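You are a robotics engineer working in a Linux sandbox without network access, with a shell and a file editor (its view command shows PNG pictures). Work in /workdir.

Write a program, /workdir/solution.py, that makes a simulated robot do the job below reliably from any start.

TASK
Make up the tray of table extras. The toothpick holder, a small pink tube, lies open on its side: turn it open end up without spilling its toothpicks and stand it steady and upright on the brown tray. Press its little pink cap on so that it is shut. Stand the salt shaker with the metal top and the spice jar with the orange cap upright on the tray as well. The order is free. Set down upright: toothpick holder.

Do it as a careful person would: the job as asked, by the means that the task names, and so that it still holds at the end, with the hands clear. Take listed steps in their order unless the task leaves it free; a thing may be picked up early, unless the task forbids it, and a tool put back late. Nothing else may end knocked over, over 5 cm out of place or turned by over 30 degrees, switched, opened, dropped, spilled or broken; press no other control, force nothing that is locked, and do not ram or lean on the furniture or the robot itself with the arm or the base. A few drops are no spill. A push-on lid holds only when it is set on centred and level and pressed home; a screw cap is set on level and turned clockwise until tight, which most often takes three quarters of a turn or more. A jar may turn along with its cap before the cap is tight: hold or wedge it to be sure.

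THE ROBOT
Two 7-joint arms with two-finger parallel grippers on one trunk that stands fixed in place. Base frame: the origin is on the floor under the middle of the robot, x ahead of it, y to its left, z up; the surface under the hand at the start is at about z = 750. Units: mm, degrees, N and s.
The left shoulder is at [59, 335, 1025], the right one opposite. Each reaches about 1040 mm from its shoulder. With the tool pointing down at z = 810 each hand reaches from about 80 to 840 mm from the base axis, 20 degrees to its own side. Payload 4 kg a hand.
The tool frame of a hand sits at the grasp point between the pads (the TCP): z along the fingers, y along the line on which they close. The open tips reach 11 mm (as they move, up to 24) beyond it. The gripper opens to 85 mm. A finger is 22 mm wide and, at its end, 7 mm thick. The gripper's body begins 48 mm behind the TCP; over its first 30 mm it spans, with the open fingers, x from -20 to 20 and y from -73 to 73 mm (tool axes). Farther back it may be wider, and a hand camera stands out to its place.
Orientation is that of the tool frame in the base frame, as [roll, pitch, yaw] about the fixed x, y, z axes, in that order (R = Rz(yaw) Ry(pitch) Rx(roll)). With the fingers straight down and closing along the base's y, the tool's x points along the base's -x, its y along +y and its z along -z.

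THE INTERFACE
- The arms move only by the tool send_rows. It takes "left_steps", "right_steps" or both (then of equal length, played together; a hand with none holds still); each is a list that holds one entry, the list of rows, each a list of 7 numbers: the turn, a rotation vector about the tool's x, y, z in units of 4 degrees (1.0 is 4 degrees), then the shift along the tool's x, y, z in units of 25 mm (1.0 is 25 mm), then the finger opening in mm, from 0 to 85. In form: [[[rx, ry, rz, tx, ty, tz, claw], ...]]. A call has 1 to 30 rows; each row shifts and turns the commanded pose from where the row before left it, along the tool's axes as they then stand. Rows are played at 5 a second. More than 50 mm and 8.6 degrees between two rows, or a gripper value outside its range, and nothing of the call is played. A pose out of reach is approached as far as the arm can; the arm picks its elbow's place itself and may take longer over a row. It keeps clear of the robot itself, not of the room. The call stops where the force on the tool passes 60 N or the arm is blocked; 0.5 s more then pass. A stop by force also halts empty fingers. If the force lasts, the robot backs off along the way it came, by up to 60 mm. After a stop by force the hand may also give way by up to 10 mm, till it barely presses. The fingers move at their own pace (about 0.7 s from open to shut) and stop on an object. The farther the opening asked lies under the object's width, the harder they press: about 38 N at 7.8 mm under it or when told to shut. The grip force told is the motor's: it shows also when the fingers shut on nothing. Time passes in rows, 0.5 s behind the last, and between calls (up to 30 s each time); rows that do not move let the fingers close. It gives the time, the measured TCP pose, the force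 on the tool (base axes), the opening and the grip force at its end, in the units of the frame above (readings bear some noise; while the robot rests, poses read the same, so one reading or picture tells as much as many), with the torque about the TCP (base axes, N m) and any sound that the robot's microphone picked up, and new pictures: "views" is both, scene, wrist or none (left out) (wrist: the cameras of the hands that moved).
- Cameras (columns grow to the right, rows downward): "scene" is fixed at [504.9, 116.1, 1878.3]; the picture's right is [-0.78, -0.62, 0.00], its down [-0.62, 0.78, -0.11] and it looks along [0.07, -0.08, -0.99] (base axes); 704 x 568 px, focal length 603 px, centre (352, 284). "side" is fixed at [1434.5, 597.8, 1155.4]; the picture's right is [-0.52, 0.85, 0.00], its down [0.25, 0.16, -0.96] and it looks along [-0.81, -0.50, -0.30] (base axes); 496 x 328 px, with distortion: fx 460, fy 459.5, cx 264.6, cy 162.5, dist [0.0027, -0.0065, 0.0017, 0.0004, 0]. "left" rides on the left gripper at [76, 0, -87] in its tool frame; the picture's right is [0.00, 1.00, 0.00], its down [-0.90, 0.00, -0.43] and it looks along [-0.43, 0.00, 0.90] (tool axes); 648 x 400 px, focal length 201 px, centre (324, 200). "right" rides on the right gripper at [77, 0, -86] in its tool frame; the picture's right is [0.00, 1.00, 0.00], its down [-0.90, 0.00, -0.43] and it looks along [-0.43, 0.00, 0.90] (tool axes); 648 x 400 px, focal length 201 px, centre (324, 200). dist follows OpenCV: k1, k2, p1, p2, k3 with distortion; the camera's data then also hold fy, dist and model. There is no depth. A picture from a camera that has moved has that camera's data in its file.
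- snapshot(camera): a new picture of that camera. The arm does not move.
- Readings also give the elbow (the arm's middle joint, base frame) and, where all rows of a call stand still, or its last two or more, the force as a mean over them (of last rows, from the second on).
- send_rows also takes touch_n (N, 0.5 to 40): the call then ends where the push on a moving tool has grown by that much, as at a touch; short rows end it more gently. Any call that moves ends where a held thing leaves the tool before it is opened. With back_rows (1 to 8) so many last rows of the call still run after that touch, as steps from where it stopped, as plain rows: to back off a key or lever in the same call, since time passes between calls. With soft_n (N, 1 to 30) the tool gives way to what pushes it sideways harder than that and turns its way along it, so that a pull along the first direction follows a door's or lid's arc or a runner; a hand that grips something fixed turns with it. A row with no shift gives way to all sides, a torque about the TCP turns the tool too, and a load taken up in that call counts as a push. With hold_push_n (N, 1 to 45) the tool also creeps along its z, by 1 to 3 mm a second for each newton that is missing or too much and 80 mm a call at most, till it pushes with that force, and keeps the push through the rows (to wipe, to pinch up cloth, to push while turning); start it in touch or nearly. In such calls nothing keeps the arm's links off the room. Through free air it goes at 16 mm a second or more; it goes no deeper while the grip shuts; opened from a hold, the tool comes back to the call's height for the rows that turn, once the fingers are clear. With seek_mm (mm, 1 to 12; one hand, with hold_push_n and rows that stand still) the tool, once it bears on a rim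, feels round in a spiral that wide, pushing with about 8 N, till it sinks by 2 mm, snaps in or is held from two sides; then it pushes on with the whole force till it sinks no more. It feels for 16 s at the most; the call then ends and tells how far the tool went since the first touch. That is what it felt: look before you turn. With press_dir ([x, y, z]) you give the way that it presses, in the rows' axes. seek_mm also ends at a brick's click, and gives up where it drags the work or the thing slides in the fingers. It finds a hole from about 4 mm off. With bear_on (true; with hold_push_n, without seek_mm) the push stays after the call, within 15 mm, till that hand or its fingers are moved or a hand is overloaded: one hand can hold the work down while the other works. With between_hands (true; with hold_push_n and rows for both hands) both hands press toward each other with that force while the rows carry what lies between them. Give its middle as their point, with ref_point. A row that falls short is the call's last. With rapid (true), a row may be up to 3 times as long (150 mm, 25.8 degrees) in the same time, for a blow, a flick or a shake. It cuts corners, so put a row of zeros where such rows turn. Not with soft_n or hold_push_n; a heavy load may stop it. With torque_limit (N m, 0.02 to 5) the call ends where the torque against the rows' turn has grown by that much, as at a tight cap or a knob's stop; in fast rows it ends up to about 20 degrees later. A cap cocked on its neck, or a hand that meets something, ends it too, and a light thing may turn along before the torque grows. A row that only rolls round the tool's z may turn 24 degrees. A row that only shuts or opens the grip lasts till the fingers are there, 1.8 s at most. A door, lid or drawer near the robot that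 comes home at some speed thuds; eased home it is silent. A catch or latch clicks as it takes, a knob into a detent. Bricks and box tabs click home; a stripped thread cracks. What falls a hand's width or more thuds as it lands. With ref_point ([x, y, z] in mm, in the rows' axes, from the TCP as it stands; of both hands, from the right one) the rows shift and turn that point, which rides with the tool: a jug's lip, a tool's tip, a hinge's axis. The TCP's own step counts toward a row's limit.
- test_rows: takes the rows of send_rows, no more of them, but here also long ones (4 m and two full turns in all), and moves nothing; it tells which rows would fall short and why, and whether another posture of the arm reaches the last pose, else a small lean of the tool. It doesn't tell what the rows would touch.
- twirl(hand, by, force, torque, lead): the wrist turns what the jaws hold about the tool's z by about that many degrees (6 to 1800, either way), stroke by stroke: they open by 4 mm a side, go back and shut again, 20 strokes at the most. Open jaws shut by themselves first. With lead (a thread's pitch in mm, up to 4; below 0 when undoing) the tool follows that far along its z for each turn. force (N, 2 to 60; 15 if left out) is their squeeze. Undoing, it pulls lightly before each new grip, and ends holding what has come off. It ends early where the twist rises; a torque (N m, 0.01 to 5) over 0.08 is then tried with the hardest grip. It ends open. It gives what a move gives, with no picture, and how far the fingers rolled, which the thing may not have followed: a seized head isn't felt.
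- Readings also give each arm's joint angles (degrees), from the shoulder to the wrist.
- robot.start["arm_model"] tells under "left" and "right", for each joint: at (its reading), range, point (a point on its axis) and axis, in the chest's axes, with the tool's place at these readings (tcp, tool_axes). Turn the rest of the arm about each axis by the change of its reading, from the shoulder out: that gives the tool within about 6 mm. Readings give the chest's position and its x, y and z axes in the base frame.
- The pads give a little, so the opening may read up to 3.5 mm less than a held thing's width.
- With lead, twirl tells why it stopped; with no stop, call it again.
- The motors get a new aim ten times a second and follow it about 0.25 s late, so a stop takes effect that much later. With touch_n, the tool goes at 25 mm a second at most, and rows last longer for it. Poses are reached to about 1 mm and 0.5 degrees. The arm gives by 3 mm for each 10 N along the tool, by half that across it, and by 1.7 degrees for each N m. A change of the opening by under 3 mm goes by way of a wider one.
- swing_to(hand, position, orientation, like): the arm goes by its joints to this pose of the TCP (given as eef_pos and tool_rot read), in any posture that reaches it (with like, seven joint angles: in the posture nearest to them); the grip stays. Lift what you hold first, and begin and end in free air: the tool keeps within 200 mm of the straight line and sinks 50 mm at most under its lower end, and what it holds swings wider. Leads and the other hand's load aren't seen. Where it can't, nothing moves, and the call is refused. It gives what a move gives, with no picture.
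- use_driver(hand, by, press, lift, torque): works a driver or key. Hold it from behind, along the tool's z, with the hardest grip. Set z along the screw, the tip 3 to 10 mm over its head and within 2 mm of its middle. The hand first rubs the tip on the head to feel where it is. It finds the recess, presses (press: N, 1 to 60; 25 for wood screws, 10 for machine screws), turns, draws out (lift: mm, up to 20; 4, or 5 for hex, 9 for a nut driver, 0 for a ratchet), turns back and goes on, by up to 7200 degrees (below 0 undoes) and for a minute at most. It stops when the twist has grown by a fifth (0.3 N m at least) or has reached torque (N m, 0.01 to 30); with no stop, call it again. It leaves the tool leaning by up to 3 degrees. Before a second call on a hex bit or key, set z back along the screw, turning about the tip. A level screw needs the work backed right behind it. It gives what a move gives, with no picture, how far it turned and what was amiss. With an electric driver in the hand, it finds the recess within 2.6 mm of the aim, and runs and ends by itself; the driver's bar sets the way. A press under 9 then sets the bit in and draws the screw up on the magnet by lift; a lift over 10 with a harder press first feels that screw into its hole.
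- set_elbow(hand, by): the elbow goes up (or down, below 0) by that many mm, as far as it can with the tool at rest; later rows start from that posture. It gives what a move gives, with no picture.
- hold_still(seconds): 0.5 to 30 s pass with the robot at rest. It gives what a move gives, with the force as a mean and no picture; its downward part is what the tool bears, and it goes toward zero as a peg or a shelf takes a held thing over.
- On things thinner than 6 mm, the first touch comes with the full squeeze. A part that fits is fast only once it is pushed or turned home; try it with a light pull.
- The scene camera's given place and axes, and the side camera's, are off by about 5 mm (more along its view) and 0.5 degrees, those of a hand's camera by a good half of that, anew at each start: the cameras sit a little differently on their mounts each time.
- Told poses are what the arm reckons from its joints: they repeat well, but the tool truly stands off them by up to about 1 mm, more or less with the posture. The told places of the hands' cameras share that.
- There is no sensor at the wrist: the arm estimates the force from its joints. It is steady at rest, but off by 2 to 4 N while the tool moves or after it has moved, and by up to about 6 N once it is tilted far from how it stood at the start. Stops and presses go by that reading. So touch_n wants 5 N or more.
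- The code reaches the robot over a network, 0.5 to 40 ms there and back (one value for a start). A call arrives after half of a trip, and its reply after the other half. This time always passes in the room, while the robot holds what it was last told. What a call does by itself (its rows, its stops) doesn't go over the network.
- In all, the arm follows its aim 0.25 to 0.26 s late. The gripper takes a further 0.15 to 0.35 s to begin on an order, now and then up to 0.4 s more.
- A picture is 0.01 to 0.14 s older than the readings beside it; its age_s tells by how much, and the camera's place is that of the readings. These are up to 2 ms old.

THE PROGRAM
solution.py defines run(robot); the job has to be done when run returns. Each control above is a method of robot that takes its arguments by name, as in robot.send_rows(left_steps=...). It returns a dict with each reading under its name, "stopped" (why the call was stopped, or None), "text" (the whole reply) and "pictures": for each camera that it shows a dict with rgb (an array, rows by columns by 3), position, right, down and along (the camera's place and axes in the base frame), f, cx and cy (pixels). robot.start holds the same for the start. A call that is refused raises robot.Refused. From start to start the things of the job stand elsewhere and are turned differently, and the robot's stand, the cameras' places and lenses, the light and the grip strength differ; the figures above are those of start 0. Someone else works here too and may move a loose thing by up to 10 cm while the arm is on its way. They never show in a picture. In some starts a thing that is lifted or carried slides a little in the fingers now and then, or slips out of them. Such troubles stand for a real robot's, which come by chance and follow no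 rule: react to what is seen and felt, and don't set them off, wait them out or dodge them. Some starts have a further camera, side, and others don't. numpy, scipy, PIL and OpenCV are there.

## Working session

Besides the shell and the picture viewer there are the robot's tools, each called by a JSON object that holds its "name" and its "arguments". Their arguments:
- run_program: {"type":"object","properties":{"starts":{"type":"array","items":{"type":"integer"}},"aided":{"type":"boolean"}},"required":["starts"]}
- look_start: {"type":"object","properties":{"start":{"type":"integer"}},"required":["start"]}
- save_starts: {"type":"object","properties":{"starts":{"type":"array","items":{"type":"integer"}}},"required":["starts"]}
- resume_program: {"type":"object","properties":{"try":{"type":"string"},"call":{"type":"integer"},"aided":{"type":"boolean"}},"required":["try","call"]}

Start 0 reads:
t: 0.0
left_eef_pos: [491.3, 231.8, 1024.4]
left_tool_rot: [-180.0, -0.1, 180.0]
left_contact_force: [0.0, 0.0, 0.0]
left_wrist_torque: [0.0, 0.0, 0.0]
left_width: 85.3
left_gripper_force: 0.1
left_joint angles: [-13.4, 24.2, -39.0, 85.6, 15.4, 75.7, 153.0]
left_elbow: [223.1, 375.9, 1410.0]
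right_eef_pos: [523.9, -143.7, 991.5]
right_tool_rot: [179.8, 0.0, -179.9]
right_contact_force: [0.0, 0.0, 0.0]
right_wrist_torque: [0.0, 0.0, 0.0]
right_width: 85.3
right_gripper_force: 0.0
right_joint angles: [-1.6, 34.0, -40.5, 78.1, 21.9, 75.7, 140.7]
right_elbow: [292.1, -343.0, 1376.3]
chest position: [0.0, -0.1, 1024.8]
chest axes: [[1.0, -0.0002, 0.0], [0.0002, 1.0, 0.0], [0.0, 0.0, 1.0]]
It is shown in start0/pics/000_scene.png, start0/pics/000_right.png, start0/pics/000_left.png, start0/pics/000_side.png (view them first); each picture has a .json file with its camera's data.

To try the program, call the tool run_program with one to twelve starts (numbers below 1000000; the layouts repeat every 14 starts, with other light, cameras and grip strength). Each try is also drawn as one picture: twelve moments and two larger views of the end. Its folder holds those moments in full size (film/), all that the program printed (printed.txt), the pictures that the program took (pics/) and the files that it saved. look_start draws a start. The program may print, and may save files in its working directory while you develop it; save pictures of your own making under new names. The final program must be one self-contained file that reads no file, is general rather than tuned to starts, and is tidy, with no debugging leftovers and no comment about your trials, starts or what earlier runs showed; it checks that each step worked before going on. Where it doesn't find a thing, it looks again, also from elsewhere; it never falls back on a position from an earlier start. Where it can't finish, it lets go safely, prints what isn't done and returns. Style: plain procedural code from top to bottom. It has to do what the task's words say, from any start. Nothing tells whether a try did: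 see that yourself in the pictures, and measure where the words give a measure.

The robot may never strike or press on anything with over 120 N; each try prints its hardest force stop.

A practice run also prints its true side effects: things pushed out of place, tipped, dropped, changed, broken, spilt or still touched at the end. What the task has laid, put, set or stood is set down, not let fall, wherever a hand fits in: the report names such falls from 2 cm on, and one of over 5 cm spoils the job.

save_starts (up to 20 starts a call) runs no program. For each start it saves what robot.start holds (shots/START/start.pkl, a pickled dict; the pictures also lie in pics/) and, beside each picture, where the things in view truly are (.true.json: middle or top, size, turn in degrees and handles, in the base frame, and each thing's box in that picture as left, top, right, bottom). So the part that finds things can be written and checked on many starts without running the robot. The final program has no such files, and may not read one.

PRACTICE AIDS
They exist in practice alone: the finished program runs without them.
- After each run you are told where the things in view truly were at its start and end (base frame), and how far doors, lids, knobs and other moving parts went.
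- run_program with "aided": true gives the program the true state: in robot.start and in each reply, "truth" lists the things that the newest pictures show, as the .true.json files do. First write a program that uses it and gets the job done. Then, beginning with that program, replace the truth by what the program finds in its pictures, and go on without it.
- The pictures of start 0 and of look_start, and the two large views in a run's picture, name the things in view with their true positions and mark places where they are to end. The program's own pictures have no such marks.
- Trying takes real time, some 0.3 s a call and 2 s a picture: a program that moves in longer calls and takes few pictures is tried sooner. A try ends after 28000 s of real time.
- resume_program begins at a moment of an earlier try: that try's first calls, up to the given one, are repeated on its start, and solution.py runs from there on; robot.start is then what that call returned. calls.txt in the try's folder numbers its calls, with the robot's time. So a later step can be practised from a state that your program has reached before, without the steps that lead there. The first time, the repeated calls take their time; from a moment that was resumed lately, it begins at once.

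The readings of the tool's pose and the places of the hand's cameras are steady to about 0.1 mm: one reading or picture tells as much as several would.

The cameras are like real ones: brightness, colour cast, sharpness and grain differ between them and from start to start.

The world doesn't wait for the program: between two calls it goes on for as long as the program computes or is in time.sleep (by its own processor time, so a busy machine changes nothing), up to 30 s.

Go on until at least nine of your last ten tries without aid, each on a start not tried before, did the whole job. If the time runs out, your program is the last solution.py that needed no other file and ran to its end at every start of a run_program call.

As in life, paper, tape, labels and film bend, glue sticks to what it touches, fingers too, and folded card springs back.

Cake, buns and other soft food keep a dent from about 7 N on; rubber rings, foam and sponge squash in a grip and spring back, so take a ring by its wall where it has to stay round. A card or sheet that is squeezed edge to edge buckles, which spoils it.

```bash
cd /workdir; ls -laR . | head -50; cat start0/pics/*.json; nproc; python3 -c "import numpy, scipy, cv2, PIL; print(numpy.__version__, scipy.__version__, cv2.__version__, PIL.__version__)"
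```

```text
.:
total 16
drwxr-xr-x  4 agent agent 4096 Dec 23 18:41 .
drwxr-xr-x 22 root  root  4096 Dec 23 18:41 ..
drwxr-xr-x  2 agent agent 4096 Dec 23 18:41 pics
drwxr-xr-x  3 agent agent 4096 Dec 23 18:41 start0

./pics:
total 8
drwxr-xr-x 2 agent agent 4096 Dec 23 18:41 .
drwxr-xr-x 4 agent agent 4096 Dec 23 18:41 ..

./start0:
total 12
drwxr-xr-x 3 agent agent 4096 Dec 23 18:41 .
drwxr-xr-x 4 agent agent 4096 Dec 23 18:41 ..
drwxr-xr-x 2 agent agent 4096 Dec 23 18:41 pics

./start0/pics:
total 1564
drwxr-xr-x 2 agent agent   4096 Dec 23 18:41 .
drwxr-xr-x 3 agent agent   4096 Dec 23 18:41 ..
-rw-r--r-- 1 agent agent    195 Jan  1  1970 000_left.json
-rw-r--r-- 1 agent agent 338737 Jan  1  1970 000_left.png
-rw-r--r-- 1 agent agent    194 Jan  1  1970 000_right.json
-rw-r--r-- 1 agent agent 353612 Jan  1  1970 000_right.png
-rw-r--r-- 1 agent agent    195 Jan  1  1970 000_scene.json
-rw-r--r-- 1 agent agent 634320 Jan  1  1970 000_scene.png
-rw-r--r-- 1 agent agent    275 Jan  1  1970 000_side.json
-rw-r--r-- 1 agent agent 245576 Jan  1  1970 000_side.png
{"position": [415.7, 232.3, 1111.2], "right": [-0.0006, 1.0, -0.0006], "down": [0.9038, 0.0008, 0.4278], "along": [0.4278, -0.0002, -0.9038], "f": 200.9, "cx": 324.0, "cy": 200.0, "age_s": 0.052}{"position": [447.0, -144.6, 1079.0], "right": [-0.0017, 1.0, 0.0021], "down": [0.9031, 0.0006, 0.4295], "along": [0.4295, 0.0026, -0.9031], "f": 200.9, "cx": 324.0, "cy": 200.0, "age_s": 0.038}{"position": [504.9, 116.1, 1878.3], "right": [-0.7813, -0.6241, 0.0], "down": [-0.6206, 0.777, -0.1058], "along": [0.066, -0.0826, -0.9944], "f": 603.2, "cx": 352.0, "cy": 284.0, "age_s": 0.043}{"position": [1434.5, 597.8, 1155.4], "right": [-0.5243, 0.8515, 0.0], "down": [0.2519, 0.1551, -0.9553], "along": [-0.8134, -0.5009, -0.2958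], "f": 460.0, "cx": 264.6, "cy": 162.5, "fy": 459.5, "dist": [0.0027, -0.0065, 0.0017, 0.0004, 0], "model": "radial", "age_s": 0.025}2
2.3.5 1.16.1 4.12.0 12.3.0
```

View /workdir/start0/pics/000_scene.png

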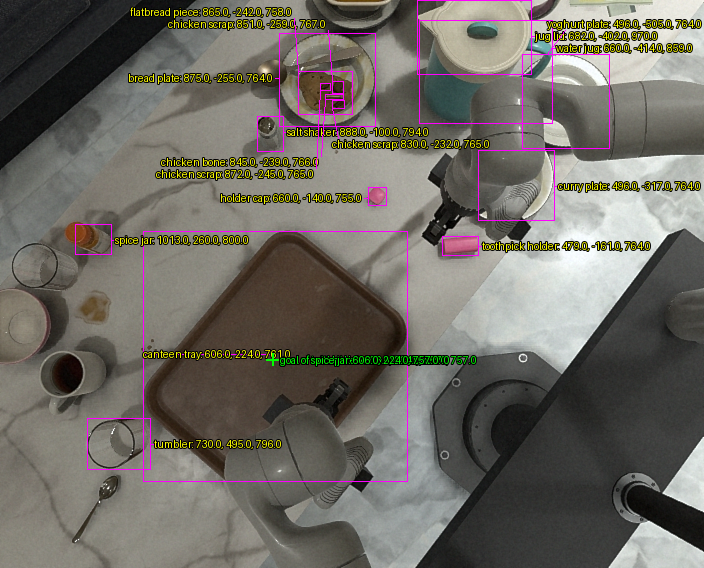

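View /workdir/start0/pics/000_right.png

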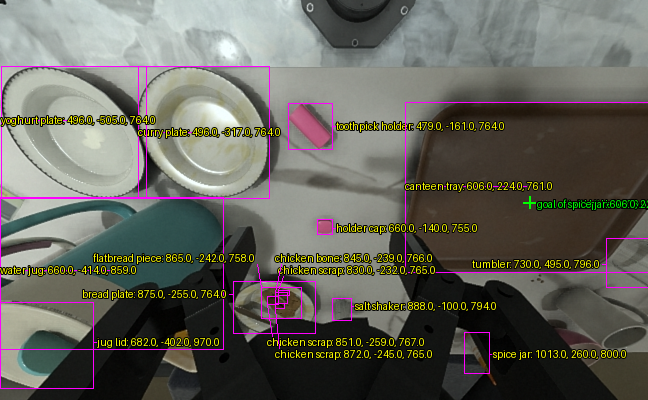

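View /workdir/start0/pics/000_left.png

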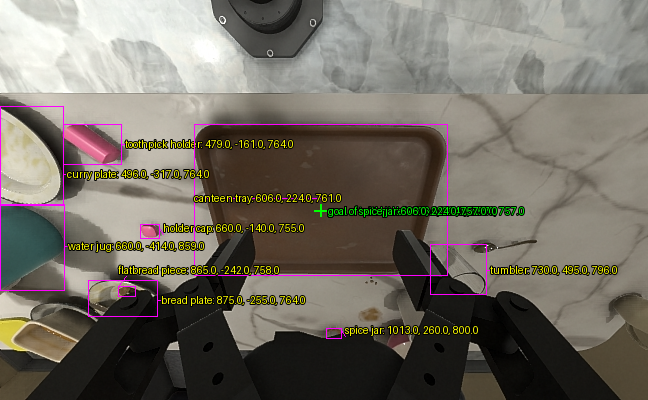

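View /workdir/start0/pics/000_side.png

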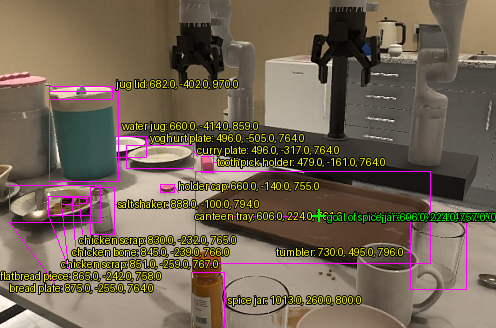

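{"name": "save_starts", "arguments": {"starts": [0,1,2,3,4,5,6,7,8,9,10,11,12,13,14,15,16,17,18,19]}}

```text
shots/0: start.pkl, pics/000_scene.true.json, pics/000_right.true.json, pics/000_left.true.json, pics/000_side.true.json
shots/1: start.pkl, pics/000_scene.true.json, pics/000_right.true.json, pics/000_left.true.json, pics/000_side.true.json
shots/2: start.pkl, pics/000_scene.true.json, pics/000_right.true.json, pics/000_left.true.json, pics/000_side.true.json
shots/3: start.pkl, pics/000_scene.true.json, pics/000_right.true.json, pics/000_left.true.json, pics/000_side.true.json
shots/4: start.pkl, pics/000_scene.true.json, pics/000_right.true.json, pics/000_left.true.json, pics/000_side.true.json
shots/5: start.pkl, pics/000_scene.true.json, pics/000_right.true.json, pics/000_left.true.json, pics/000_side.true.json
shots/6: start.pkl, pics/000_scene.true.json, pics/000_right.true.json, pics/000_left.true.json, pics/000_side.true.json
shots/7: start.pkl, pics/000_scene.true.json, pics/000_right.true.json, pics/000_left.true.json, pics/000_side.true.json
shots/8: start.pkl, pics/000_scene.true.json, pics/000_right.true.json, pics/000_left.true.json, pics/000_side.true.json
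shots/9: start.pkl, pics/000_scene.true.json, pics/000_right.true.json, pics/000_left.true.json, pics/000_side.true.json
shots/10: start.pkl, pics/000_scene.true.json, pics/000_right.true.json, pics/000_left.true.json, pics/000_side.true.json
shots/11: start.pkl, pics/000_scene.true.json, pics/000_right.true.json, pics/000_left.true.json, pics/000_side.true.json
shots/12: start.pkl, pics/000_scene.true.json, pics/000_right.true.json, pics/000_left.true.json, pics/000_side.true.json
shots/13: start.pkl, pics/000_scene.true.json, pics/000_right.true.json, pics/000_left.true.json, pics/000_side.true.json
shots/14: start.pkl, pics/000_scene.true.json, pics/000_right.true.json, pics/000_left.true.json, pics/000_side.true.json
shots/15: start.pkl, pics/000_scene.true.json, pics/000_right.true.json, pics/000_left.true.json, pics/000_side.true.json
shots/16: start.pkl, pics/000_scene.true.json, pics/000_right.true.json, pics/000_left.true.json, pics/000_side.true.json
shots/17: start.pkl, pics/000_scene.true.json, pics/000_right.true.json, pics/000_left.true.json, pics/000_side.true.json
shots/18: start.pkl, pics/000_scene.true.json, pics/000_right.true.json, pics/000_left.true.json, pics/000_side.true.json
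shots/19: start.pkl, pics/000_scene.true.json, pics/000_right.true.json, pics/000_left.true.json, pics/000_side.true.json
```

```bash
cd /workdir; ls shots/0 shots/0/pics; cat shots/0/pics/000_scene.true.json; python3 -c "
import pickle
d=pickle.load(open('shots/0/start.pkl','rb'))
for k,v in d.items():
    if k=='pictures':
        for c,p in v.items(): print(c,{a:(b if a!='rgb' else b.shape) for a,b in p.items()})
    else: print(k,repr(v))
"
```

```text
shots/0:
pics
start.pkl

shots/0/pics:
000_left.json
000_left.png
000_left.true.json
000_right.json
000_right.png
000_right.true.json
000_scene.json
000_scene.png
000_scene.true.json
000_side.json
000_side.png
000_side.true.json
{"time_s": 0.0, "things": [{"name": "toothpick holder", "centre": [479.0, -161.0, 764.0], "size": [29.0, 29.0, 62.0], "yaw": -45.0, "tilt": 90, "foot_top_z": [750.0, 779.0], "box": [442, 236, 478, 255]}, {"name": "canteen tray", "centre": [606.0, 224.0, 761.0], "size": [430.0, 320.0, 22.0], "yaw": 90.0, "tilt": 0, "foot_top_z": [750.0, 772.0], "box": [143, 231, 407, 481]}, {"name": "salt shaker", "centre": [888.0, -100.0, 794.0], "size": [42.0, 42.0, 88.0], "yaw": -84.0, "tilt": 0, "foot_top_z": [750.0, 838.0], "box": [257, 116, 283, 151]}, {"name": "spice jar", "centre": [1013.0, 260.0, 800.0], "size": [43.0, 43.0, 100.0], "yaw": 6.0, "tilt": 0, "foot_top_z": [750.0, 850.0], "box": [75, 224, 111, 254]}, {"name": "holder cap", "centre": [660.0, -140.0, 755.0], "size": [29.0, 29.0, 11.0], "yaw": -90.0, "tilt": 0, "foot_top_z": [750.0, 761.0], "box": [368, 187, 386, 205]}, {"name": "curry plate", "centre": [496.0, -317.0, 764.0], "size": [185.0, 185.0, 28.0], "yaw": -50.0, "tilt": 0, "foot_top_z": [750.0, 778.0], "box": [478, 150, 554, 220]}, {"name": "jug lid", "centre": [682.0, -402.0, 970.0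], "size": [182.0, 149.0, 29.0], "yaw": 28.0, "tilt": 0, "foot_top_z": [955.0, 984.0], "box": [417, 0, 531, 74]}, {"name": "water jug", "centre": [660.0, -414.0, 859.0], "size": [229.0, 150.0, 218.0], "yaw": 28.0, "tilt": 0, "foot_top_z": [750.0, 968.0], "handles": [[564.0, -466.0, 890.0]], "box": [419, 20, 552, 123]}, {"name": "chicken scrap", "centre": [830.0, -232.0, 765.0], "size": [26.0, 12.0, 7.0], "yaw": -117.0, "tilt": 9, "foot_top_z": [760.0, 770.0], "box": [332, 100, 344, 108]}, {"name": "chicken bone", "centre": [845.0, -239.0, 766.0], "size": [33.0, 6.0, 6.0], "yaw": -142.0, "tilt": 7, "foot_top_z": [762.0, 770.0], "box": [325, 94, 343, 99]}, {"name": "chicken scrap", "centre": [851.0, -259.0, 767.0], "size": [26.0, 22.0, 11.0], "yaw": -70.0, "tilt": 6, "foot_top_z": [760.0, 774.0], "box": [332, 81, 343, 93]}, {"name": "flatbread piece", "centre": [865.0, -242.0, 758.0], "corners": [[918.0, -251.0, 757.0], [919.0, -224.0, 758.0], [814.0, -228.0, 768.0], [843.0, -285.0, 757.0]], "top_z": 769.0, "box": [298, 71, 352, 114]}, {"name": "chicken scrap", "centre": [872.0, -245.0, 765.0], "size": [23.0, 10.0, 8.0], "yaw": -105.0, "tilt": 7, "foot_top_z": [760.0, 771.0], "box": [320, 83, 330, 90]}, {"name": "yoghurt plate", "centre": [496.0, -505.0, 764.0], "size": [185.0, 185.0, 28.0], "yaw": -15.0, "tilt": 0, "foot_top_z": [750.0, 778.0], "box": [522, 54, 609, 148]}, {"name": "tumbler", "centre": [730.0, 495.0, 796.0], "size": [80.0, 78.0, 92.0], "yaw": -90.0, "tilt": 0, "foot_top_z": [750.0, 842.0], "box": [87, 418, 150, 469]}, {"name": "bread plate", "centre": [875.0, -255.0, 764.0], "size": [185.0, 185.0, 28.0], "yaw": -80.0, "tilt": 0, "foot_top_z": [750.0, 778.0], "box": [279, 33, 375, 126]}]}stopped None
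text 't: 0.0\nleft_eef_pos: [491.3, 231.8, 1024.4]\nleft_tool_rot: [-180.0, -0.1, 180.0]\nleft_contact_force: [0.0, 0.0, 0.0]\nleft_wrist_torque: [0.0, 0.0, 0.0]\nleft_width: 85.3\nleft_gripper_force: 0.1\nleft_joint angles: [-13.4, 24.2, -39.0, 85.6, 15.4, 75.7, 153.0]\nleft_elbow: [223.1, 375.9, 1410.0]\nright_eef_pos: [523.9, -143.7, 991.5]\nright_tool_rot: [179.8, 0.0, -179.9]\nright_contact_force: [0.0, 0.0, 0.0]\nright_wrist_torque: [0.0, 0.0, 0.0]\nright_width: 85.3\nright_gripper_force: 0.0\nright_joint angles: [-1.6, 34.0, -40.5, 78.1, 21.9, 75.7, 140.7]\nright_elbow: [292.1, -343.0, 1376.3]\nchest position: [0.0, -0.1, 1024.8]\nchest axes: [[1.0, -0.0002, 0.0], [0.0002, 1.0, 0.0], [0.0, 0.0, 1.0]]'
t 0.0
left_eef_pos [491.3, 231.8, 1024.4]
left_tool_rot [-180.0, -0.1, 180.0]
left_contact_force [0.0, 0.0, 0.0]
left_wrist_torque [0.0, 0.0, 0.0]
left_width 85.3
left_gripper_force 0.1
left_joint angles [-13.4, 24.2, -39.0, 85.6, 15.4, 75.7, 153.0]
left_elbow [223.1, 375.9, 1410.0]
right_eef_pos [523.9, -143.7, 991.5]
right_tool_rot [179.8, 0.0, -179.9]
right_contact_force [0.0, 0.0, 0.0]
right_wrist_torque [0.0, 0.0, 0.0]
right_width 85.3
right_gripper_force 0.0
right_joint angles [-1.6, 34.0, -40.5, 78.1, 21.9, 75.7, 140.7]
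right_elbow [292.1, -343.0, 1376.3]
chest position [0.0, -0.1, 1024.8]
chest axes [[1.0, -0.0002, 0.0], [0.0002, 1.0, 0.0], [0.0, 0.0, 1.0]]
scene {'position': array([ 504.9,  116.1, 1878.3]), 'right': array([-0.7813, -0.6241,  0.    ]), 'down': array([-0.6206,  0.777 , -0.1058]), 'along': array([ 0.066 , -0.0826, -0.9944]), 'f': 603.2, 'cx': 352.0, 'cy': 284.0, 'age_s': 0.043, 'rgb': (568, 704, 3)}
right {'position': array([ 447. , -144.6, 1079. ]), 'right': array([-0.0017,  1.    ,  0.0021]), 'down': array([9.031e-01, 6.000e-04, 4.295e-01]), 'along': array([ 0.4295,  0.0026, -0.9031]), 'f': 200.9, 'cx': 324.0, 'cy': 200.0, 'age_s': 0.038, 'rgb': (400, 648, 3)}
left {'position': array([ 415.7,  232.3, 1111.2]), 'right': array([-6.e-04,  1.e+00, -6.e-04]), 'down': array([9.038e-01, 8.000e-04, 4.278e-01]), 'along': array([ 4.278e-01, -2.000e-04, -9.038e-01]), 'f': 200.9, 'cx': 324.0, 'cy': 200.0, 'age_s': 0.052, 'rgb': (400, 648, 3)}
side {'position': array([1434.5,  597.8, 1155.4]), 'right': array([-0.5243,  0.8515,  0.    ]), 'down': array([ 0.2519,  0.1551, -0.9553]), 'along': array([-0.8134, -0.5009, -0.2958]), 'f': 460.0, 'cx': 264.6, 'cy': 162.5, 'fy': 459.5, 'dist': array([ 0.0027, -0.0065,  0.0017,  0.0004,  0.    ]), 'model': 'radial', 'age_s': 0.025, 'rgb': (328, 496, 3)}
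arm_model {'left': {'at': [-13.43, 24.23, -39.04, 85.59, 15.45, 75.74, 153.01], 'range': [[-175.0, 175.0], [-126.0, 126.0], [-175.0, 175.0], [2.0, 145.0], [-175.0, 175.0], [-117.0, 117.0], [-175.0, 175.0]], 'point': [[60.0, 330.0, -128.4], [58.8, 335.2, 0.0], [141.3, 361.5, 191.8], [222.8, 375.9, 385.3], [400.4, 278.6, 335.4], [491.7, 231.9, 309.1], [491.4, 231.8, 141.7]], 'axis': [[0.0, 0.0, -1.0], [-0.2323, 0.9727, 0.0], [0.3992, 0.0953, 0.9119], [0.3783, 0.8889, -0.2585], [0.8634, -0.4395, -0.2477], [0.4535, 0.8912, -0.0005], [-0.0015, 0.0002, -1.0]], 'slides': [False, False, False, False, False, False, False], 'tcp': [491.2, 231.8, -0.4], 'tool_axes': [[-1.0, -0.0003, 0.0015], [-0.0003, 1.0, 0.0002], [-0.0015, 0.0002, -1.0]]}, 'right': {'at': [-1.56, 34.04, -40.55, 78.06, 21.93, 75.72, 140.68], 'range': [[-175.0, 175.0], [-126.0, 126.0], [-175.0, 175.0], [2.0, 145.0], [-175.0, 175.0], [-117.0, 117.0], [-175.0, 175.0]], 'point': [[60.0, -330.0, -128.4], [59.9, -335.4, 0.0], [177.4, -344.9, 174.3], [291.8, -343.2, 351.0], [444.6, -209.9, 302.3], [523.8, -144.5, 276.3], [523.8, -143.9, 108.9]], 'axis': [[0.0, 0.0, 1.0], [0.0272, 0.9996, 0.0], [-0.5596, 0.0152, -0.8286], [-0.5178, 0.7742, 0.3639], [-0.7488, -0.6159, 0.2448], [-0.6348, 0.7726, 0.0019], [-0.0003, -0.0027, 1.0]], 'slides': [False, False, False, False, False, False, False], 'tcp': [523.8, -143.5, -33.2], 'tool_axes': [[-1.0, -0.0015, -0.0003], [-0.0015, 1.0, 0.0027], [0.0003, 0.0027, -1.0]]}}
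```

```bash
cd /workdir; cat > summ.py <<'E'
import pickle,json,glob,sys
for s in range(20):
    d=pickle.load(open(f'shots/{s}/start.pkl','rb'))
    T={}
    for f in glob.glob(f'shots/{s}/pics/*.true.json'):
        for t in json.load(open(f))['things']:
            T.setdefault((t['name'],tuple(t.get('centre',[]))),[t,[]])[1].append(f.split('_')[-1].split('.')[0])
    print('==',s,d['left_eef_pos'],d['right_eef_pos'],d['chest position'],list(d['pictures']),d['pictures']['scene']['position'],d['pictures']['scene']['along'],d['pictures']['scene']['rgb'].shape,d['pictures']['left']['rgb'].shape,d['pictures']['left']['f'])
    for (n,c),(t,cams) in sorted(T.items()):
        if n in('toothpick holder','holder cap','salt shaker','spice jar','canteen tray'):
            print('   ',n,c,t['size'],t['yaw'],t['tilt'],t['foot_top_z'],cams)
    print('      others:',[(n,c[:2]) for (n,c) in T if n not in('toothpick holder','holder cap','salt shaker','spice jar','canteen tray') and 'chicken' not in n])
E
python3 summ.py
```

```text
== 0 [491.3, 231.8, 1024.4] [523.9, -143.7, 991.5] [0.0, -0.1, 1024.8] ['scene', 'right', 'left', 'side'] [ 504.9  116.1 1878.3] [ 0.066  -0.0826 -0.9944] (568, 704, 3) (400, 648, 3) 200.9
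    canteen tray (606.0, 224.0, 761.0) [430.0, 320.0, 22.0] 90.0 0 [750.0, 772.0] ['side', 'scene', 'right', 'left']
    holder cap (660.0, -140.0, 755.0) [29.0, 29.0, 11.0] -90.0 0 [750.0, 761.0] ['side', 'scene', 'right', 'left']
    salt shaker (888.0, -100.0, 794.0) [42.0, 42.0, 88.0] -84.0 0 [750.0, 838.0] ['side', 'scene', 'right', 'left']
    spice jar (1013.0, 260.0, 800.0) [43.0, 43.0, 100.0] 6.0 0 [750.0, 850.0] ['side', 'scene', 'right', 'left']
    toothpick holder (479.0, -161.0, 764.0) [29.0, 29.0, 62.0] -45.0 90 [750.0, 779.0] ['side', 'scene', 'right', 'left']
      others: [('curry plate', (496.0, -317.0)), ('jug lid', (682.0, -402.0)), ('water jug', (660.0, -414.0)), ('flatbread piece', (865.0, -242.0)), ('yoghurt plate', (496.0, -505.0)), ('tumbler', (730.0, 495.0)), ('bread plate', (875.0, -255.0))]
== 1 [434.2, 151.7, 1070.3] [414.5, -199.6, 1077.0] [-0.1, -0.1, 1024.6] ['scene', 'right', 'left', 'side'] [ 670.7  306.5 1767.5] [-0.0869 -0.3549 -0.9309] (568, 704, 3) (400, 648, 3) 200.9
    canteen tray (539.0, 73.0, 761.0) [430.0, 320.0, 22.0] 5.0 0 [750.0, 772.0] ['side', 'scene', 'right', 'left']
    holder cap (610.0, -140.0, 755.0) [29.0, 29.0, 11.0] -90.0 0 [750.0, 761.0] ['side', 'scene', 'right', 'left']
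    salt shaker (930.0, 147.0, 794.0) [42.0, 42.0, 88.0] 25.0 0 [750.0, 838.0] ['side', 'scene', 'right', 'left']
    spice jar (941.0, -89.0, 800.0) [43.0, 43.0, 100.0] -154.0 0 [750.0, 850.0] ['side', 'scene', 'right', 'left']
    toothpick holder (429.0, -161.0, 764.0) [29.0, 29.0, 62.0] -45.0 90 [750.0, 779.0] ['side', 'scene', 'right', 'left']
      others: [('jug lid', (632.0, -402.0)), ('curry plate', (446.0, -317.0)), ('water jug', (610.0, -414.0)), ('yoghurt plate', (446.0, -505.0))]
== 2 [417.8, 191.3, 1072.6] [511.3, -185.6, 999.3] [0.0, 0.1, 1024.7] ['scene', 'right', 'left', 'side'] [ 331.3  -88.7 1825.6] [ 0.12    0.1488 -0.9816] (568, 704, 3) (400, 648, 3) 200.9
    canteen tray (505.0, 202.0, 761.0) [430.0, 320.0, 22.0] 82.0 0 [750.0, 772.0] ['side', 'scene', 'right', 'left']
    holder cap (610.0, -140.0, 755.0) [29.0, 29.0, 11.0] -90.0 0 [750.0, 761.0] ['side', 'scene', 'right', 'left']
    salt shaker (781.0, 38.0, 794.0) [42.0, 42.0, 88.0] 65.0 0 [750.0, 838.0] ['side', 'scene', 'right', 'left']
    spice jar (940.0, 239.0, 800.0) [43.0, 43.0, 100.0] -173.0 0 [750.0, 850.0] ['side', 'scene', 'right', 'left']
    toothpick holder (429.0, -161.0, 764.0) [29.0, 29.0, 62.0] -45.0 90 [750.0, 779.0] ['side', 'scene', 'right', 'left']
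      others: [('jug lid', (632.0, -402.0)), ('curry plate', (446.0, -317.0)), ('water jug', (610.0, -414.0)), ('flatbread piece', (815.0, -242.0)), ('bread plate', (825.0, -255.0)), ('yoghurt plate', (446.0, -505.0)), ('jug lid', (701.0, -570.0))]
== 3 [479.2, 256.0, 1047.6] [423.3, -179.9, 1079.4] [0.1, -0.0, 1024.9] ['scene', 'right', 'left', 'side'] [ 860.5   62.4 1806.7] [-0.3392 -0.0227 -0.9404] (568, 704, 3) (400, 648, 3) 200.9
    canteen tray (520.0, 170.0, 761.0) [430.0, 320.0, 22.0] -90.0 0 [750.0, 772.0] ['side', 'scene', 'right', 'left']
    holder cap (560.0, -140.0, 755.0) [29.0, 29.0, 11.0] -90.0 0 [750.0, 761.0] ['side', 'scene', 'right', 'left']
    salt shaker (890.0, 122.0, 794.0) [42.0, 42.0, 88.0] -30.0 0 [750.0, 838.0] ['side', 'scene', 'right', 'left']
    spice jar (815.0, 247.0, 800.0) [43.0, 43.0, 100.0] 166.0 0 [750.0, 850.0] ['side', 'scene', 'right', 'left']
    toothpick holder (379.0, -161.0, 764.0) [29.0, 29.0, 62.0] -45.0 90 [750.0, 779.0] ['side', 'scene', 'right', 'left']
      others: [('jug lid', (582.0, -402.0)), ('curry plate', (396.0, -317.0)), ('water jug', (560.0, -414.0)), ('tumbler', (630.0, 495.0)), ('lid', (815.0, 247.0)), ('mug', (765.0, 475.0))]
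== 4 [502.4, 207.5, 1018.8] [426.8, -169.7, 1072.5] [0.1, -0.0, 1024.8] ['scene', 'right', 'left', 'side'] [ 706.5  379.1 1799.6] [-0.1669 -0.3443 -0.9239] (568, 704, 3) (400, 648, 3) 200.9
    canteen tray (561.0, 242.0, 761.0) [430.0, 320.0, 22.0] 86.0 0 [750.0, 772.0] ['side', 'scene', 'right', 'left']
    holder cap (610.0, -90.0, 755.0) [29.0, 29.0, 11.0] -90.0 0 [750.0, 761.0] ['side', 'scene', 'right', 'left']
    salt shaker (683.0, -51.0, 794.0) [42.0, 42.0, 88.0] 166.0 0 [750.0, 838.0] ['side', 'scene', 'right', 'left']
    spice jar (891.0, 43.0, 800.0) [43.0, 43.0, 100.0] -180.0 0 [750.0, 850.0] ['side', 'scene', 'right', 'left']
    toothpick holder (429.0, -111.0, 764.0) [29.0, 29.0, 62.0] -45.0 90 [750.0, 779.0] ['side', 'scene', 'right', 'left']
      others: [('jug lid', (632.0, -352.0)), ('curry plate', (446.0, -267.0)), ('water jug', (610.0, -364.0)), ('yoghurt plate', (446.0, -455.0)), ('tumbler', (680.0, 545.0))]
== 5 [488.6, 238.1, 1067.3] [480.7, -253.2, 1029.2] [0.1, -0.0, 1024.9] ['scene', 'right', 'left', 'side'] [ 198.6  -32.3 1751.5] [ 0.2978  0.061  -0.9527] (568, 704, 3) (400, 648, 3) 200.9
    canteen tray (570.0, 120.0, 761.0) [430.0, 320.0, 22.0] -90.0 0 [750.0, 772.0] ['side', 'scene', 'right', 'left']
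    holder cap (610.0, -190.0, 755.0) [29.0, 29.0, 11.0] -90.0 0 [750.0, 761.0] ['side', 'scene', 'right', 'left']
    salt shaker (663.0, -133.0, 794.0) [42.0, 42.0, 88.0] -175.0 0 [750.0, 838.0] ['side', 'scene', 'right', 'left']
    spice jar (890.0, 190.0, 800.0) [43.0, 43.0, 100.0] 168.0 0 [750.0, 850.0] ['side', 'scene', 'right', 'left']
    toothpick holder (429.0, -211.0, 764.0) [29.0, 29.0, 62.0] -45.0 90 [750.0, 779.0] ['side', 'scene', 'right', 'left']
      others: [('jug lid', (632.0, -452.0)), ('curry plate', (446.0, -367.0)), ('water jug', (610.0, -464.0)), ('tumbler', (680.0, 445.0)), ('yoghurt plate', (446.0, -555.0)), ('jug lid', (701.0, -620.0)), ('flatbread piece', (815.0, -292.0))]
== 6 [459.2, 291.1, 1047.2] [420.8, -185.3, 1087.2] [0.0, 0.0, 1025.0] ['scene', 'right', 'left', 'side'] [ 453.7  184.8 1836.1] [ 0.024  -0.1124 -0.9934] (568, 704, 3) (400, 648, 3) 200.9
    canteen tray (460.0, 189.0, 761.0) [430.0, 320.0, 22.0] -177.0 0 [750.0, 772.0] ['side', 'scene', 'right', 'left']
    holder cap (560.0, -140.0, 755.0) [29.0, 29.0, 11.0] -90.0 0 [750.0, 761.0] ['side', 'scene', 'right', 'left']
    salt shaker (797.0, 11.0, 794.0) [42.0, 42.0, 88.0] -166.0 0 [750.0, 838.0] ['side', 'scene', 'right', 'left']
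    spice jar (850.0, 229.0, 800.0) [43.0, 43.0, 100.0] 72.0 0 [750.0, 850.0] ['side', 'scene', 'right', 'left']
    toothpick holder (379.0, -161.0, 764.0) [29.0, 29.0, 62.0] -45.0 90 [750.0, 779.0] ['side', 'scene', 'right', 'left']
      others: [('jug lid', (582.0, -402.0)), ('curry plate', (396.0, -317.0)), ('water jug', (560.0, -414.0)), ('tumbler', (630.0, 495.0)), ('mug', (765.0, 475.0)), ('lid', (850.0, 229.0))]
== 7 [496.5, 221.4, 1057.7] [497.1, -217.9, 1008.2] [0.0, 0.0, 1024.8] ['scene', 'right', 'left', 'side'] [ 519.4  134.1 1857.2] [ 0.0765 -0.1888 -0.979 ] (568, 704, 3) (400, 648, 3) 200.9
    canteen tray (704.0, -191.0, 761.0) [430.0, 320.0, 22.0] 6.0 0 [750.0, 772.0] ['side', 'scene', 'right', 'left']
    salt shaker (214.0, 102.0, 794.0) [42.0, 42.0, 88.0] -143.0 0 [750.0, 838.0] ['side', 'scene', 'right', 'left']
    spice jar (327.0, -37.0, 800.0) [43.0, 43.0, 100.0] 64.0 0 [750.0, 850.0] ['side', 'scene', 'right', 'left']
    toothpick holder (821.0, 111.0, 764.0) [29.0, 29.0, 62.0] 135.0 90 [750.0, 779.0] ['side', 'scene', 'right', 'left']
      others: [('jug lid', (617.0, 353.0)), ('water jug', (640.0, 364.0)), ('lid', (327.0, -37.0)), ('bread plate', (425.0, 205.0)), ('serving spoon', (383.0, 207.0)), ('flatbread piece', (435.0, 192.0)), ('jug lid', (549.0, 520.0)), ('potato piece', (373.0, 397.0))]
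== 8 [521.6, 152.6, 992.3] [537.3, -323.0, 1003.9] [-0.0, -0.1, 1024.9] ['scene', 'right', 'left', 'side'] [ 825.2 -132.8 1785.3] [-0.2507  0.0408 -0.9672] (568, 704, 3) (400, 648, 3) 200.9
    canteen tray (548.0, 138.0, 761.0) [430.0, 320.0, 22.0] -99.0 0 [750.0, 772.0] ['side', 'scene', 'right', 'left']
    holder cap (610.0, -140.0, 755.0) [29.0, 29.0, 11.0] -90.0 0 [750.0, 761.0] ['side', 'scene', 'right', 'left']
    salt shaker (860.0, -83.0, 794.0) [42.0, 42.0, 88.0] -143.0 0 [750.0, 838.0] ['side', 'scene', 'right', 'left']
    spice jar (972.0, -82.0, 800.0) [43.0, 43.0, 100.0] 146.0 0 [750.0, 850.0] ['side', 'scene', 'right', 'left']
    toothpick holder (429.0, -161.0, 764.0) [29.0, 29.0, 62.0] -45.0 90 [750.0, 779.0] ['side', 'scene', 'right', 'left']
      others: [('jug lid', (632.0, -402.0)), ('water jug', (610.0, -414.0)), ('curry plate', (446.0, -317.0)), ('jug lid', (701.0, -570.0)), ('yoghurt plate', (446.0, -505.0)), ('water jug', (679.0, -571.0)), ('flatbread piece', (815.0, -242.0))]
== 9 [537.9, 244.0, 998.1] [434.7, -150.6, 1079.2] [0.1, 0.0, 1024.7] ['scene', 'right', 'left', 'side'] [ 771.   111.1 1866.4] [-0.2004 -0.0419 -0.9788] (568, 704, 3) (400, 648, 3) 200.9
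    canteen tray (440.0, 182.0, 761.0) [430.0, 320.0, 22.0] 101.0 0 [750.0, 772.0] ['side', 'scene', 'right', 'left']
    holder cap (560.0, -90.0, 755.0) [29.0, 29.0, 11.0] -90.0 0 [750.0, 761.0] ['side', 'scene', 'right', 'left']
    salt shaker (680.0, 131.0, 794.0) [42.0, 42.0, 88.0] -16.0 0 [750.0, 838.0] ['side', 'scene', 'right', 'left']
    spice jar (957.0, 62.0, 800.0) [43.0, 43.0, 100.0] 29.0 0 [750.0, 850.0] ['side', 'scene', 'right', 'left']
    toothpick holder (379.0, -111.0, 764.0) [29.0, 29.0, 62.0] -45.0 90 [750.0, 779.0] ['side', 'scene', 'right', 'left']
      others: [('jug lid', (582.0, -352.0)), ('water jug', (560.0, -364.0)), ('curry plate', (396.0, -267.0)), ('tumbler', (630.0, 545.0)), ('mug', (765.0, 525.0)), ('jug lid', (651.0, -520.0)), ('yoghurt plate', (396.0, -455.0))]
== 10 [543.2, 314.1, 999.0] [513.8, -177.5, 1000.0] [-0.1, 0.1, 1024.9] ['scene', 'right', 'left', 'side'] [ 459.9    4.  1849.4] [ 0.0268  0.0377 -0.9989] (568, 704, 3) (400, 648, 3) 200.9
    canteen tray (543.0, 204.0, 761.0) [430.0, 320.0, 22.0] -85.0 0 [750.0, 772.0] ['side', 'scene', 'right', 'left']
    holder cap (660.0, -140.0, 755.0) [29.0, 29.0, 11.0] -90.0 0 [750.0, 761.0] ['side', 'scene', 'right', 'left']
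    salt shaker (969.0, -44.0, 794.0) [42.0, 42.0, 88.0] -71.0 0 [750.0, 838.0] ['side', 'scene', 'right', 'left']
    spice jar (987.0, 81.0, 800.0) [43.0, 43.0, 100.0] -62.0 0 [750.0, 850.0] ['side', 'scene', 'right', 'left']
    toothpick holder (479.0, -161.0, 764.0) [29.0, 29.0, 62.0] -45.0 90 [750.0, 779.0] ['side', 'scene', 'right', 'left']
      others: [('curry plate', (496.0, -317.0)), ('jug lid', (682.0, -402.0)), ('water jug', (660.0, -414.0)), ('tumbler', (730.0, 495.0)), ('yoghurt plate', (496.0, -505.0)), ('teaspoon', (695.0, 630.0)), ('mug', (865.0, 475.0)), ('flatbread piece', (865.0, -242.0))]
== 11 [439.2, 135.2, 1046.3] [427.4, -170.0, 1067.2] [0.1, 0.0, 1024.7] ['scene', 'right', 'left', 'side'] [ 423.1  274.6 1771.5] [ 0.0991 -0.2746 -0.9564] (568, 704, 3) (400, 648, 3) 200.9
    canteen tray (626.0, 93.0, 761.0) [430.0, 320.0, 22.0] 8.0 0 [750.0, 772.0] ['side', 'scene', 'right', 'left']
    holder cap (610.0, -190.0, 755.0) [29.0, 29.0, 11.0] -90.0 0 [750.0, 761.0] ['side', 'scene', 'right', 'left']
    salt shaker (722.0, -139.0, 794.0) [42.0, 42.0, 88.0] 142.0 0 [750.0, 838.0] ['side', 'scene', 'right', 'left']
    spice jar (904.0, 240.0, 800.0) [43.0, 43.0, 100.0] -92.0 0 [750.0, 850.0] ['side', 'scene', 'right', 'left']
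    toothpick holder (429.0, -211.0, 764.0) [29.0, 29.0, 62.0] -45.0 90 [750.0, 779.0] ['side', 'scene', 'right', 'left']
      others: [('jug lid', (632.0, -452.0)), ('curry plate', (446.0, -367.0)), ('water jug', (610.0, -464.0))]
== 12 [429.0, 166.2, 1087.6] [502.6, -207.0, 1021.0] [-0.0, 0.1, 1024.9] ['scene', 'right', 'left', 'side'] [ 206.7  -99.9 1784. ] [ 0.3328  0.1074 -0.9369] (568, 704, 3) (400, 648, 3) 200.9
    canteen tray (691.0, -162.0, 761.0) [430.0, 320.0, 22.0] 90.0 0 [750.0, 772.0] ['side', 'scene', 'right', 'left']
    salt shaker (581.0, 171.0, 794.0) [42.0, 42.0, 88.0] 131.0 0 [750.0, 838.0] ['side', 'scene', 'right', 'left']
    spice jar (226.0, -142.0, 800.0) [43.0, 43.0, 100.0] -65.0 0 [750.0, 850.0] ['side', 'scene', 'right', 'left']
    toothpick holder (821.0, 111.0, 764.0) [29.0, 29.0, 62.0] 135.0 90 [750.0, 779.0] ['side', 'scene', 'right', 'left']
      others: [('jug lid', (617.0, 353.0)), ('serving spoon', (383.0, 207.0)), ('bread plate', (425.0, 205.0)), ('flatbread piece', (435.0, 192.0)), ('lid', (226.0, -142.0)), ('water jug', (640.0, 364.0)), ('jug lid', (549.0, 520.0))]
== 13 [482.3, 249.9, 1069.9] [486.6, -241.2, 1009.5] [-0.0, -0.0, 1024.9] ['scene', 'right', 'left', 'side'] [ 342.    97.5 1847.9] [ 0.0771 -0.0763 -0.9941] (568, 704, 3) (400, 648, 3) 200.9
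    canteen tray (431.0, 139.0, 761.0) [430.0, 320.0, 22.0] -95.0 0 [750.0, 772.0] ['side', 'scene', 'right', 'left']
    holder cap (560.0, -190.0, 755.0) [29.0, 29.0, 11.0] -90.0 0 [750.0, 761.0] ['side', 'scene', 'right', 'left']
    salt shaker (845.0, 10.0, 794.0) [42.0, 42.0, 88.0] 156.0 0 [750.0, 838.0] ['side', 'scene', 'right', 'left']
    spice jar (892.0, 207.0, 800.0) [43.0, 43.0, 100.0] -77.0 0 [750.0, 850.0] ['side', 'scene', 'right', 'left']
    toothpick holder (379.0, -211.0, 764.0) [29.0, 29.0, 62.0] -45.0 90 [750.0, 779.0] ['side', 'scene', 'right', 'left']
      others: [('jug lid', (582.0, -452.0)), ('water jug', (560.0, -464.0)), ('curry plate', (396.0, -367.0)), ('tumbler', (630.0, 445.0)), ('flatbread piece', (765.0, -292.0)), ('bread plate', (775.0, -305.0)), ('yoghurt plate', (396.0, -555.0))]
== 14 [490.8, 233.6, 1054.2] [494.6, -225.0, 990.4] [-0.0, 0.1, 1024.8] ['scene', 'right', 'left', 'side'] [ 887.7    2.8 1837.1] [-0.264   0.0408 -0.9637] (568, 704, 3) (400, 648, 3) 200.9
    canteen tray (606.0, 224.0, 761.0) [430.0, 320.0, 22.0] 90.0 0 [750.0, 772.0] ['side', 'scene', 'right', 'left']
    holder cap (660.0, -140.0, 755.0) [29.0, 29.0, 11.0] -90.0 0 [750.0, 761.0] ['side', 'scene', 'right', 'left']
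    salt shaker (888.0, -100.0, 794.0) [42.0, 42.0, 88.0] -84.0 0 [750.0, 838.0] ['side', 'scene', 'right', 'left']
    spice jar (1013.0, 260.0, 800.0) [43.0, 43.0, 100.0] 6.0 0 [750.0, 850.0] ['side', 'scene', 'right', 'left']
    toothpick holder (479.0, -161.0, 764.0) [29.0, 29.0, 62.0] -45.0 90 [750.0, 779.0] ['side', 'scene', 'right', 'left']
      others: [('curry plate', (496.0, -317.0)), ('jug lid', (682.0, -402.0)), ('water jug', (660.0, -414.0)), ('yoghurt plate', (496.0, -505.0)), ('jug lid', (751.0, -570.0)), ('flatbread piece', (865.0, -242.0)), ('water jug', (729.0, -571.0))]
== 15 [511.1, 184.0, 1004.8] [492.7, -230.0, 992.2] [-0.1, 0.2, 1024.8] ['scene', 'right', 'left', 'side'] [ 521.6  -72.  1807.2] [ 0.0266  0.0693 -0.9972] (568, 704, 3) (400, 648, 3) 200.9
    canteen tray (539.0, 73.0, 761.0) [430.0, 320.0, 22.0] 5.0 0 [750.0, 772.0] ['side', 'scene', 'right', 'left']
    holder cap (610.0, -140.0, 755.0) [29.0, 29.0, 11.0] -90.0 0 [750.0, 761.0] ['side', 'scene', 'right', 'left']
    salt shaker (930.0, 147.0, 794.0) [42.0, 42.0, 88.0] 25.0 0 [750.0, 838.0] ['side', 'scene', 'right', 'left']
    spice jar (941.0, -89.0, 800.0) [43.0, 43.0, 100.0] -154.0 0 [750.0, 850.0] ['side', 'scene', 'right', 'left']
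    toothpick holder (429.0, -161.0, 764.0) [29.0, 29.0, 62.0] -45.0 90 [750.0, 779.0] ['side', 'scene', 'right', 'left']
      others: [('jug lid', (632.0, -402.0)), ('curry plate', (446.0, -317.0)), ('water jug', (610.0, -414.0)), ('yoghurt plate', (446.0, -505.0)), ('flatbread piece', (815.0, -242.0)), ('jug lid', (701.0, -570.0)), ('bread plate', (825.0, -255.0))]
== 16 [475.0, 263.0, 1082.4] [526.5, -133.7, 1010.2] [0.0, -0.1, 1024.9] ['scene', 'right', 'left', 'side'] [ 310.8  132.4 2204.5] [ 0.1277 -0.0759 -0.9889] (568, 704, 3) (400, 648, 3) 200.9
    canteen tray (505.0, 202.0, 761.0) [430.0, 320.0, 22.0] 82.0 0 [750.0, 772.0] ['side', 'scene', 'right', 'left']
    holder cap (610.0, -140.0, 755.0) [29.0, 29.0, 11.0] -90.0 0 [750.0, 761.0] ['side', 'scene', 'right', 'left']
    salt shaker (781.0, 38.0, 794.0) [42.0, 42.0, 88.0] 65.0 0 [750.0, 838.0] ['side', 'scene', 'right', 'left']
    spice jar (940.0, 239.0, 800.0) [43.0, 43.0, 100.0] -173.0 0 [750.0, 850.0] ['side', 'scene', 'right', 'left']
    toothpick holder (429.0, -161.0, 764.0) [29.0, 29.0, 62.0] -45.0 90 [750.0, 779.0] ['side', 'scene', 'right', 'left']
      others: [('jug lid', (632.0, -402.0)), ('curry plate', (446.0, -317.0)), ('water jug', (610.0, -414.0)), ('flatbread piece', (815.0, -242.0)), ('bread plate', (825.0, -255.0)), ('tumbler', (680.0, 495.0)), ('serving spoon', (867.0, -257.0))]
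== 17 [470.5, 271.8, 1026.6] [522.1, -148.6, 998.4] [0.1, 0.1, 1024.9] ['scene', 'right', 'left', 'side'] [ 661.1  249.8 1846.6] [-0.1784 -0.2278 -0.9572] (568, 704, 3) (400, 648, 3) 200.9
    canteen tray (520.0, 170.0, 761.0) [430.0, 320.0, 22.0] -90.0 0 [750.0, 772.0] ['side', 'scene', 'right', 'left']
    holder cap (560.0, -140.0, 755.0) [29.0, 29.0, 11.0] -90.0 0 [750.0, 761.0] ['side', 'scene', 'right', 'left']
    salt shaker (890.0, 122.0, 794.0) [42.0, 42.0, 88.0] -30.0 0 [750.0, 838.0] ['side', 'scene', 'right', 'left']
    spice jar (815.0, 247.0, 800.0) [43.0, 43.0, 100.0] 166.0 0 [750.0, 850.0] ['side', 'scene', 'right', 'left']
    toothpick holder (379.0, -161.0, 764.0) [29.0, 29.0, 62.0] -45.0 90 [750.0, 779.0] ['side', 'scene', 'right', 'left']
      others: [('jug lid', (582.0, -402.0)), ('water jug', (560.0, -414.0)), ('curry plate', (396.0, -317.0)), ('flatbread piece', (765.0, -242.0)), ('bread plate', (775.0, -255.0)), ('tumbler', (630.0, 495.0)), ('serving spoon', (817.0, -257.0))]
== 18 [483.7, 247.0, 1070.3] [528.6, -126.4, 981.7] [-0.0, -0.1, 1025.0] ['scene', 'right', 'left', 'side'] [ 727.4   71.  1829.4] [-0.1626 -0.0107 -0.9866] (568, 704, 3) (400, 648, 3) 200.9
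    canteen tray (561.0, 242.0, 761.0) [430.0, 320.0, 22.0] 86.0 0 [750.0, 772.0] ['side', 'scene', 'right', 'left']
    holder cap (610.0, -90.0, 755.0) [29.0, 29.0, 11.0] -90.0 0 [750.0, 761.0] ['side', 'scene', 'right', 'left']
    salt shaker (683.0, -51.0, 794.0) [42.0, 42.0, 88.0] 166.0 0 [750.0, 838.0] ['side', 'scene', 'right', 'left']
    spice jar (891.0, 43.0, 800.0) [43.0, 43.0, 100.0] -180.0 0 [750.0, 850.0] ['side', 'scene', 'right', 'left']
    toothpick holder (429.0, -111.0, 764.0) [29.0, 29.0, 62.0] -45.0 90 [750.0, 779.0] ['side', 'scene', 'right', 'left']
      others: [('jug lid', (632.0, -352.0)), ('curry plate', (446.0, -267.0)), ('water jug', (610.0, -364.0)), ('flatbread piece', (815.0, -192.0)), ('bread plate', (825.0, -205.0)), ('yoghurt plate', (446.0, -455.0)), ('serving spoon', (867.0, -207.0))]
== 19 [503.3, 204.4, 1025.5] [488.9, -237.5, 1040.4] [0.2, -0.0, 1024.7] ['scene', 'right', 'left', 'side'] [ 339.9   16.4 1803.7] [ 0.168   0.0029 -0.9858] (568, 704, 3) (400, 648, 3) 200.9
    canteen tray (570.0, 120.0, 761.0) [430.0, 320.0, 22.0] -90.0 0 [750.0, 772.0] ['side', 'scene', 'right', 'left']
    holder cap (610.0, -190.0, 755.0) [29.0, 29.0, 11.0] -90.0 0 [750.0, 761.0] ['side', 'scene', 'right', 'left']
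    salt shaker (663.0, -133.0, 794.0) [42.0, 42.0, 88.0] -175.0 0 [750.0, 838.0] ['side', 'scene', 'right', 'left']
    spice jar (890.0, 190.0, 800.0) [43.0, 43.0, 100.0] 168.0 0 [750.0, 850.0] ['side', 'scene', 'right', 'left']
    toothpick holder (429.0, -211.0, 764.0) [29.0, 29.0, 62.0] -45.0 90 [750.0, 779.0] ['side', 'scene', 'right', 'left']
      others: [('jug lid', (632.0, -452.0)), ('curry plate', (446.0, -367.0)), ('water jug', (610.0, -464.0)), ('tumbler', (680.0, 445.0)), ('yoghurt plate', (446.0, -555.0)), ('lid', (890.0, 190.0)), ('flatbread piece', (815.0, -292.0))]
```

```bash
cd /workdir; mkdir -p v; python3 -c "
from PIL import Image
import pickle
for k in range(0,16,4):
    ims=[Image.fromarray(pickle.load(open(f'shots/{s}/start.pkl','rb'))['pictures']['scene']['rgb']) for s in range(k,k+4)]
    W=max(i.width for i in ims);H=max(i.height for i in ims)
    o=Image.new('RGB',(2*W,2*H))
    for j,i in enumerate(ims): o.paste(i,((j%2)*W,(j//2)*H))
    o.save(f'v/scene{k}.png')
"
```

```text
(no output)
```

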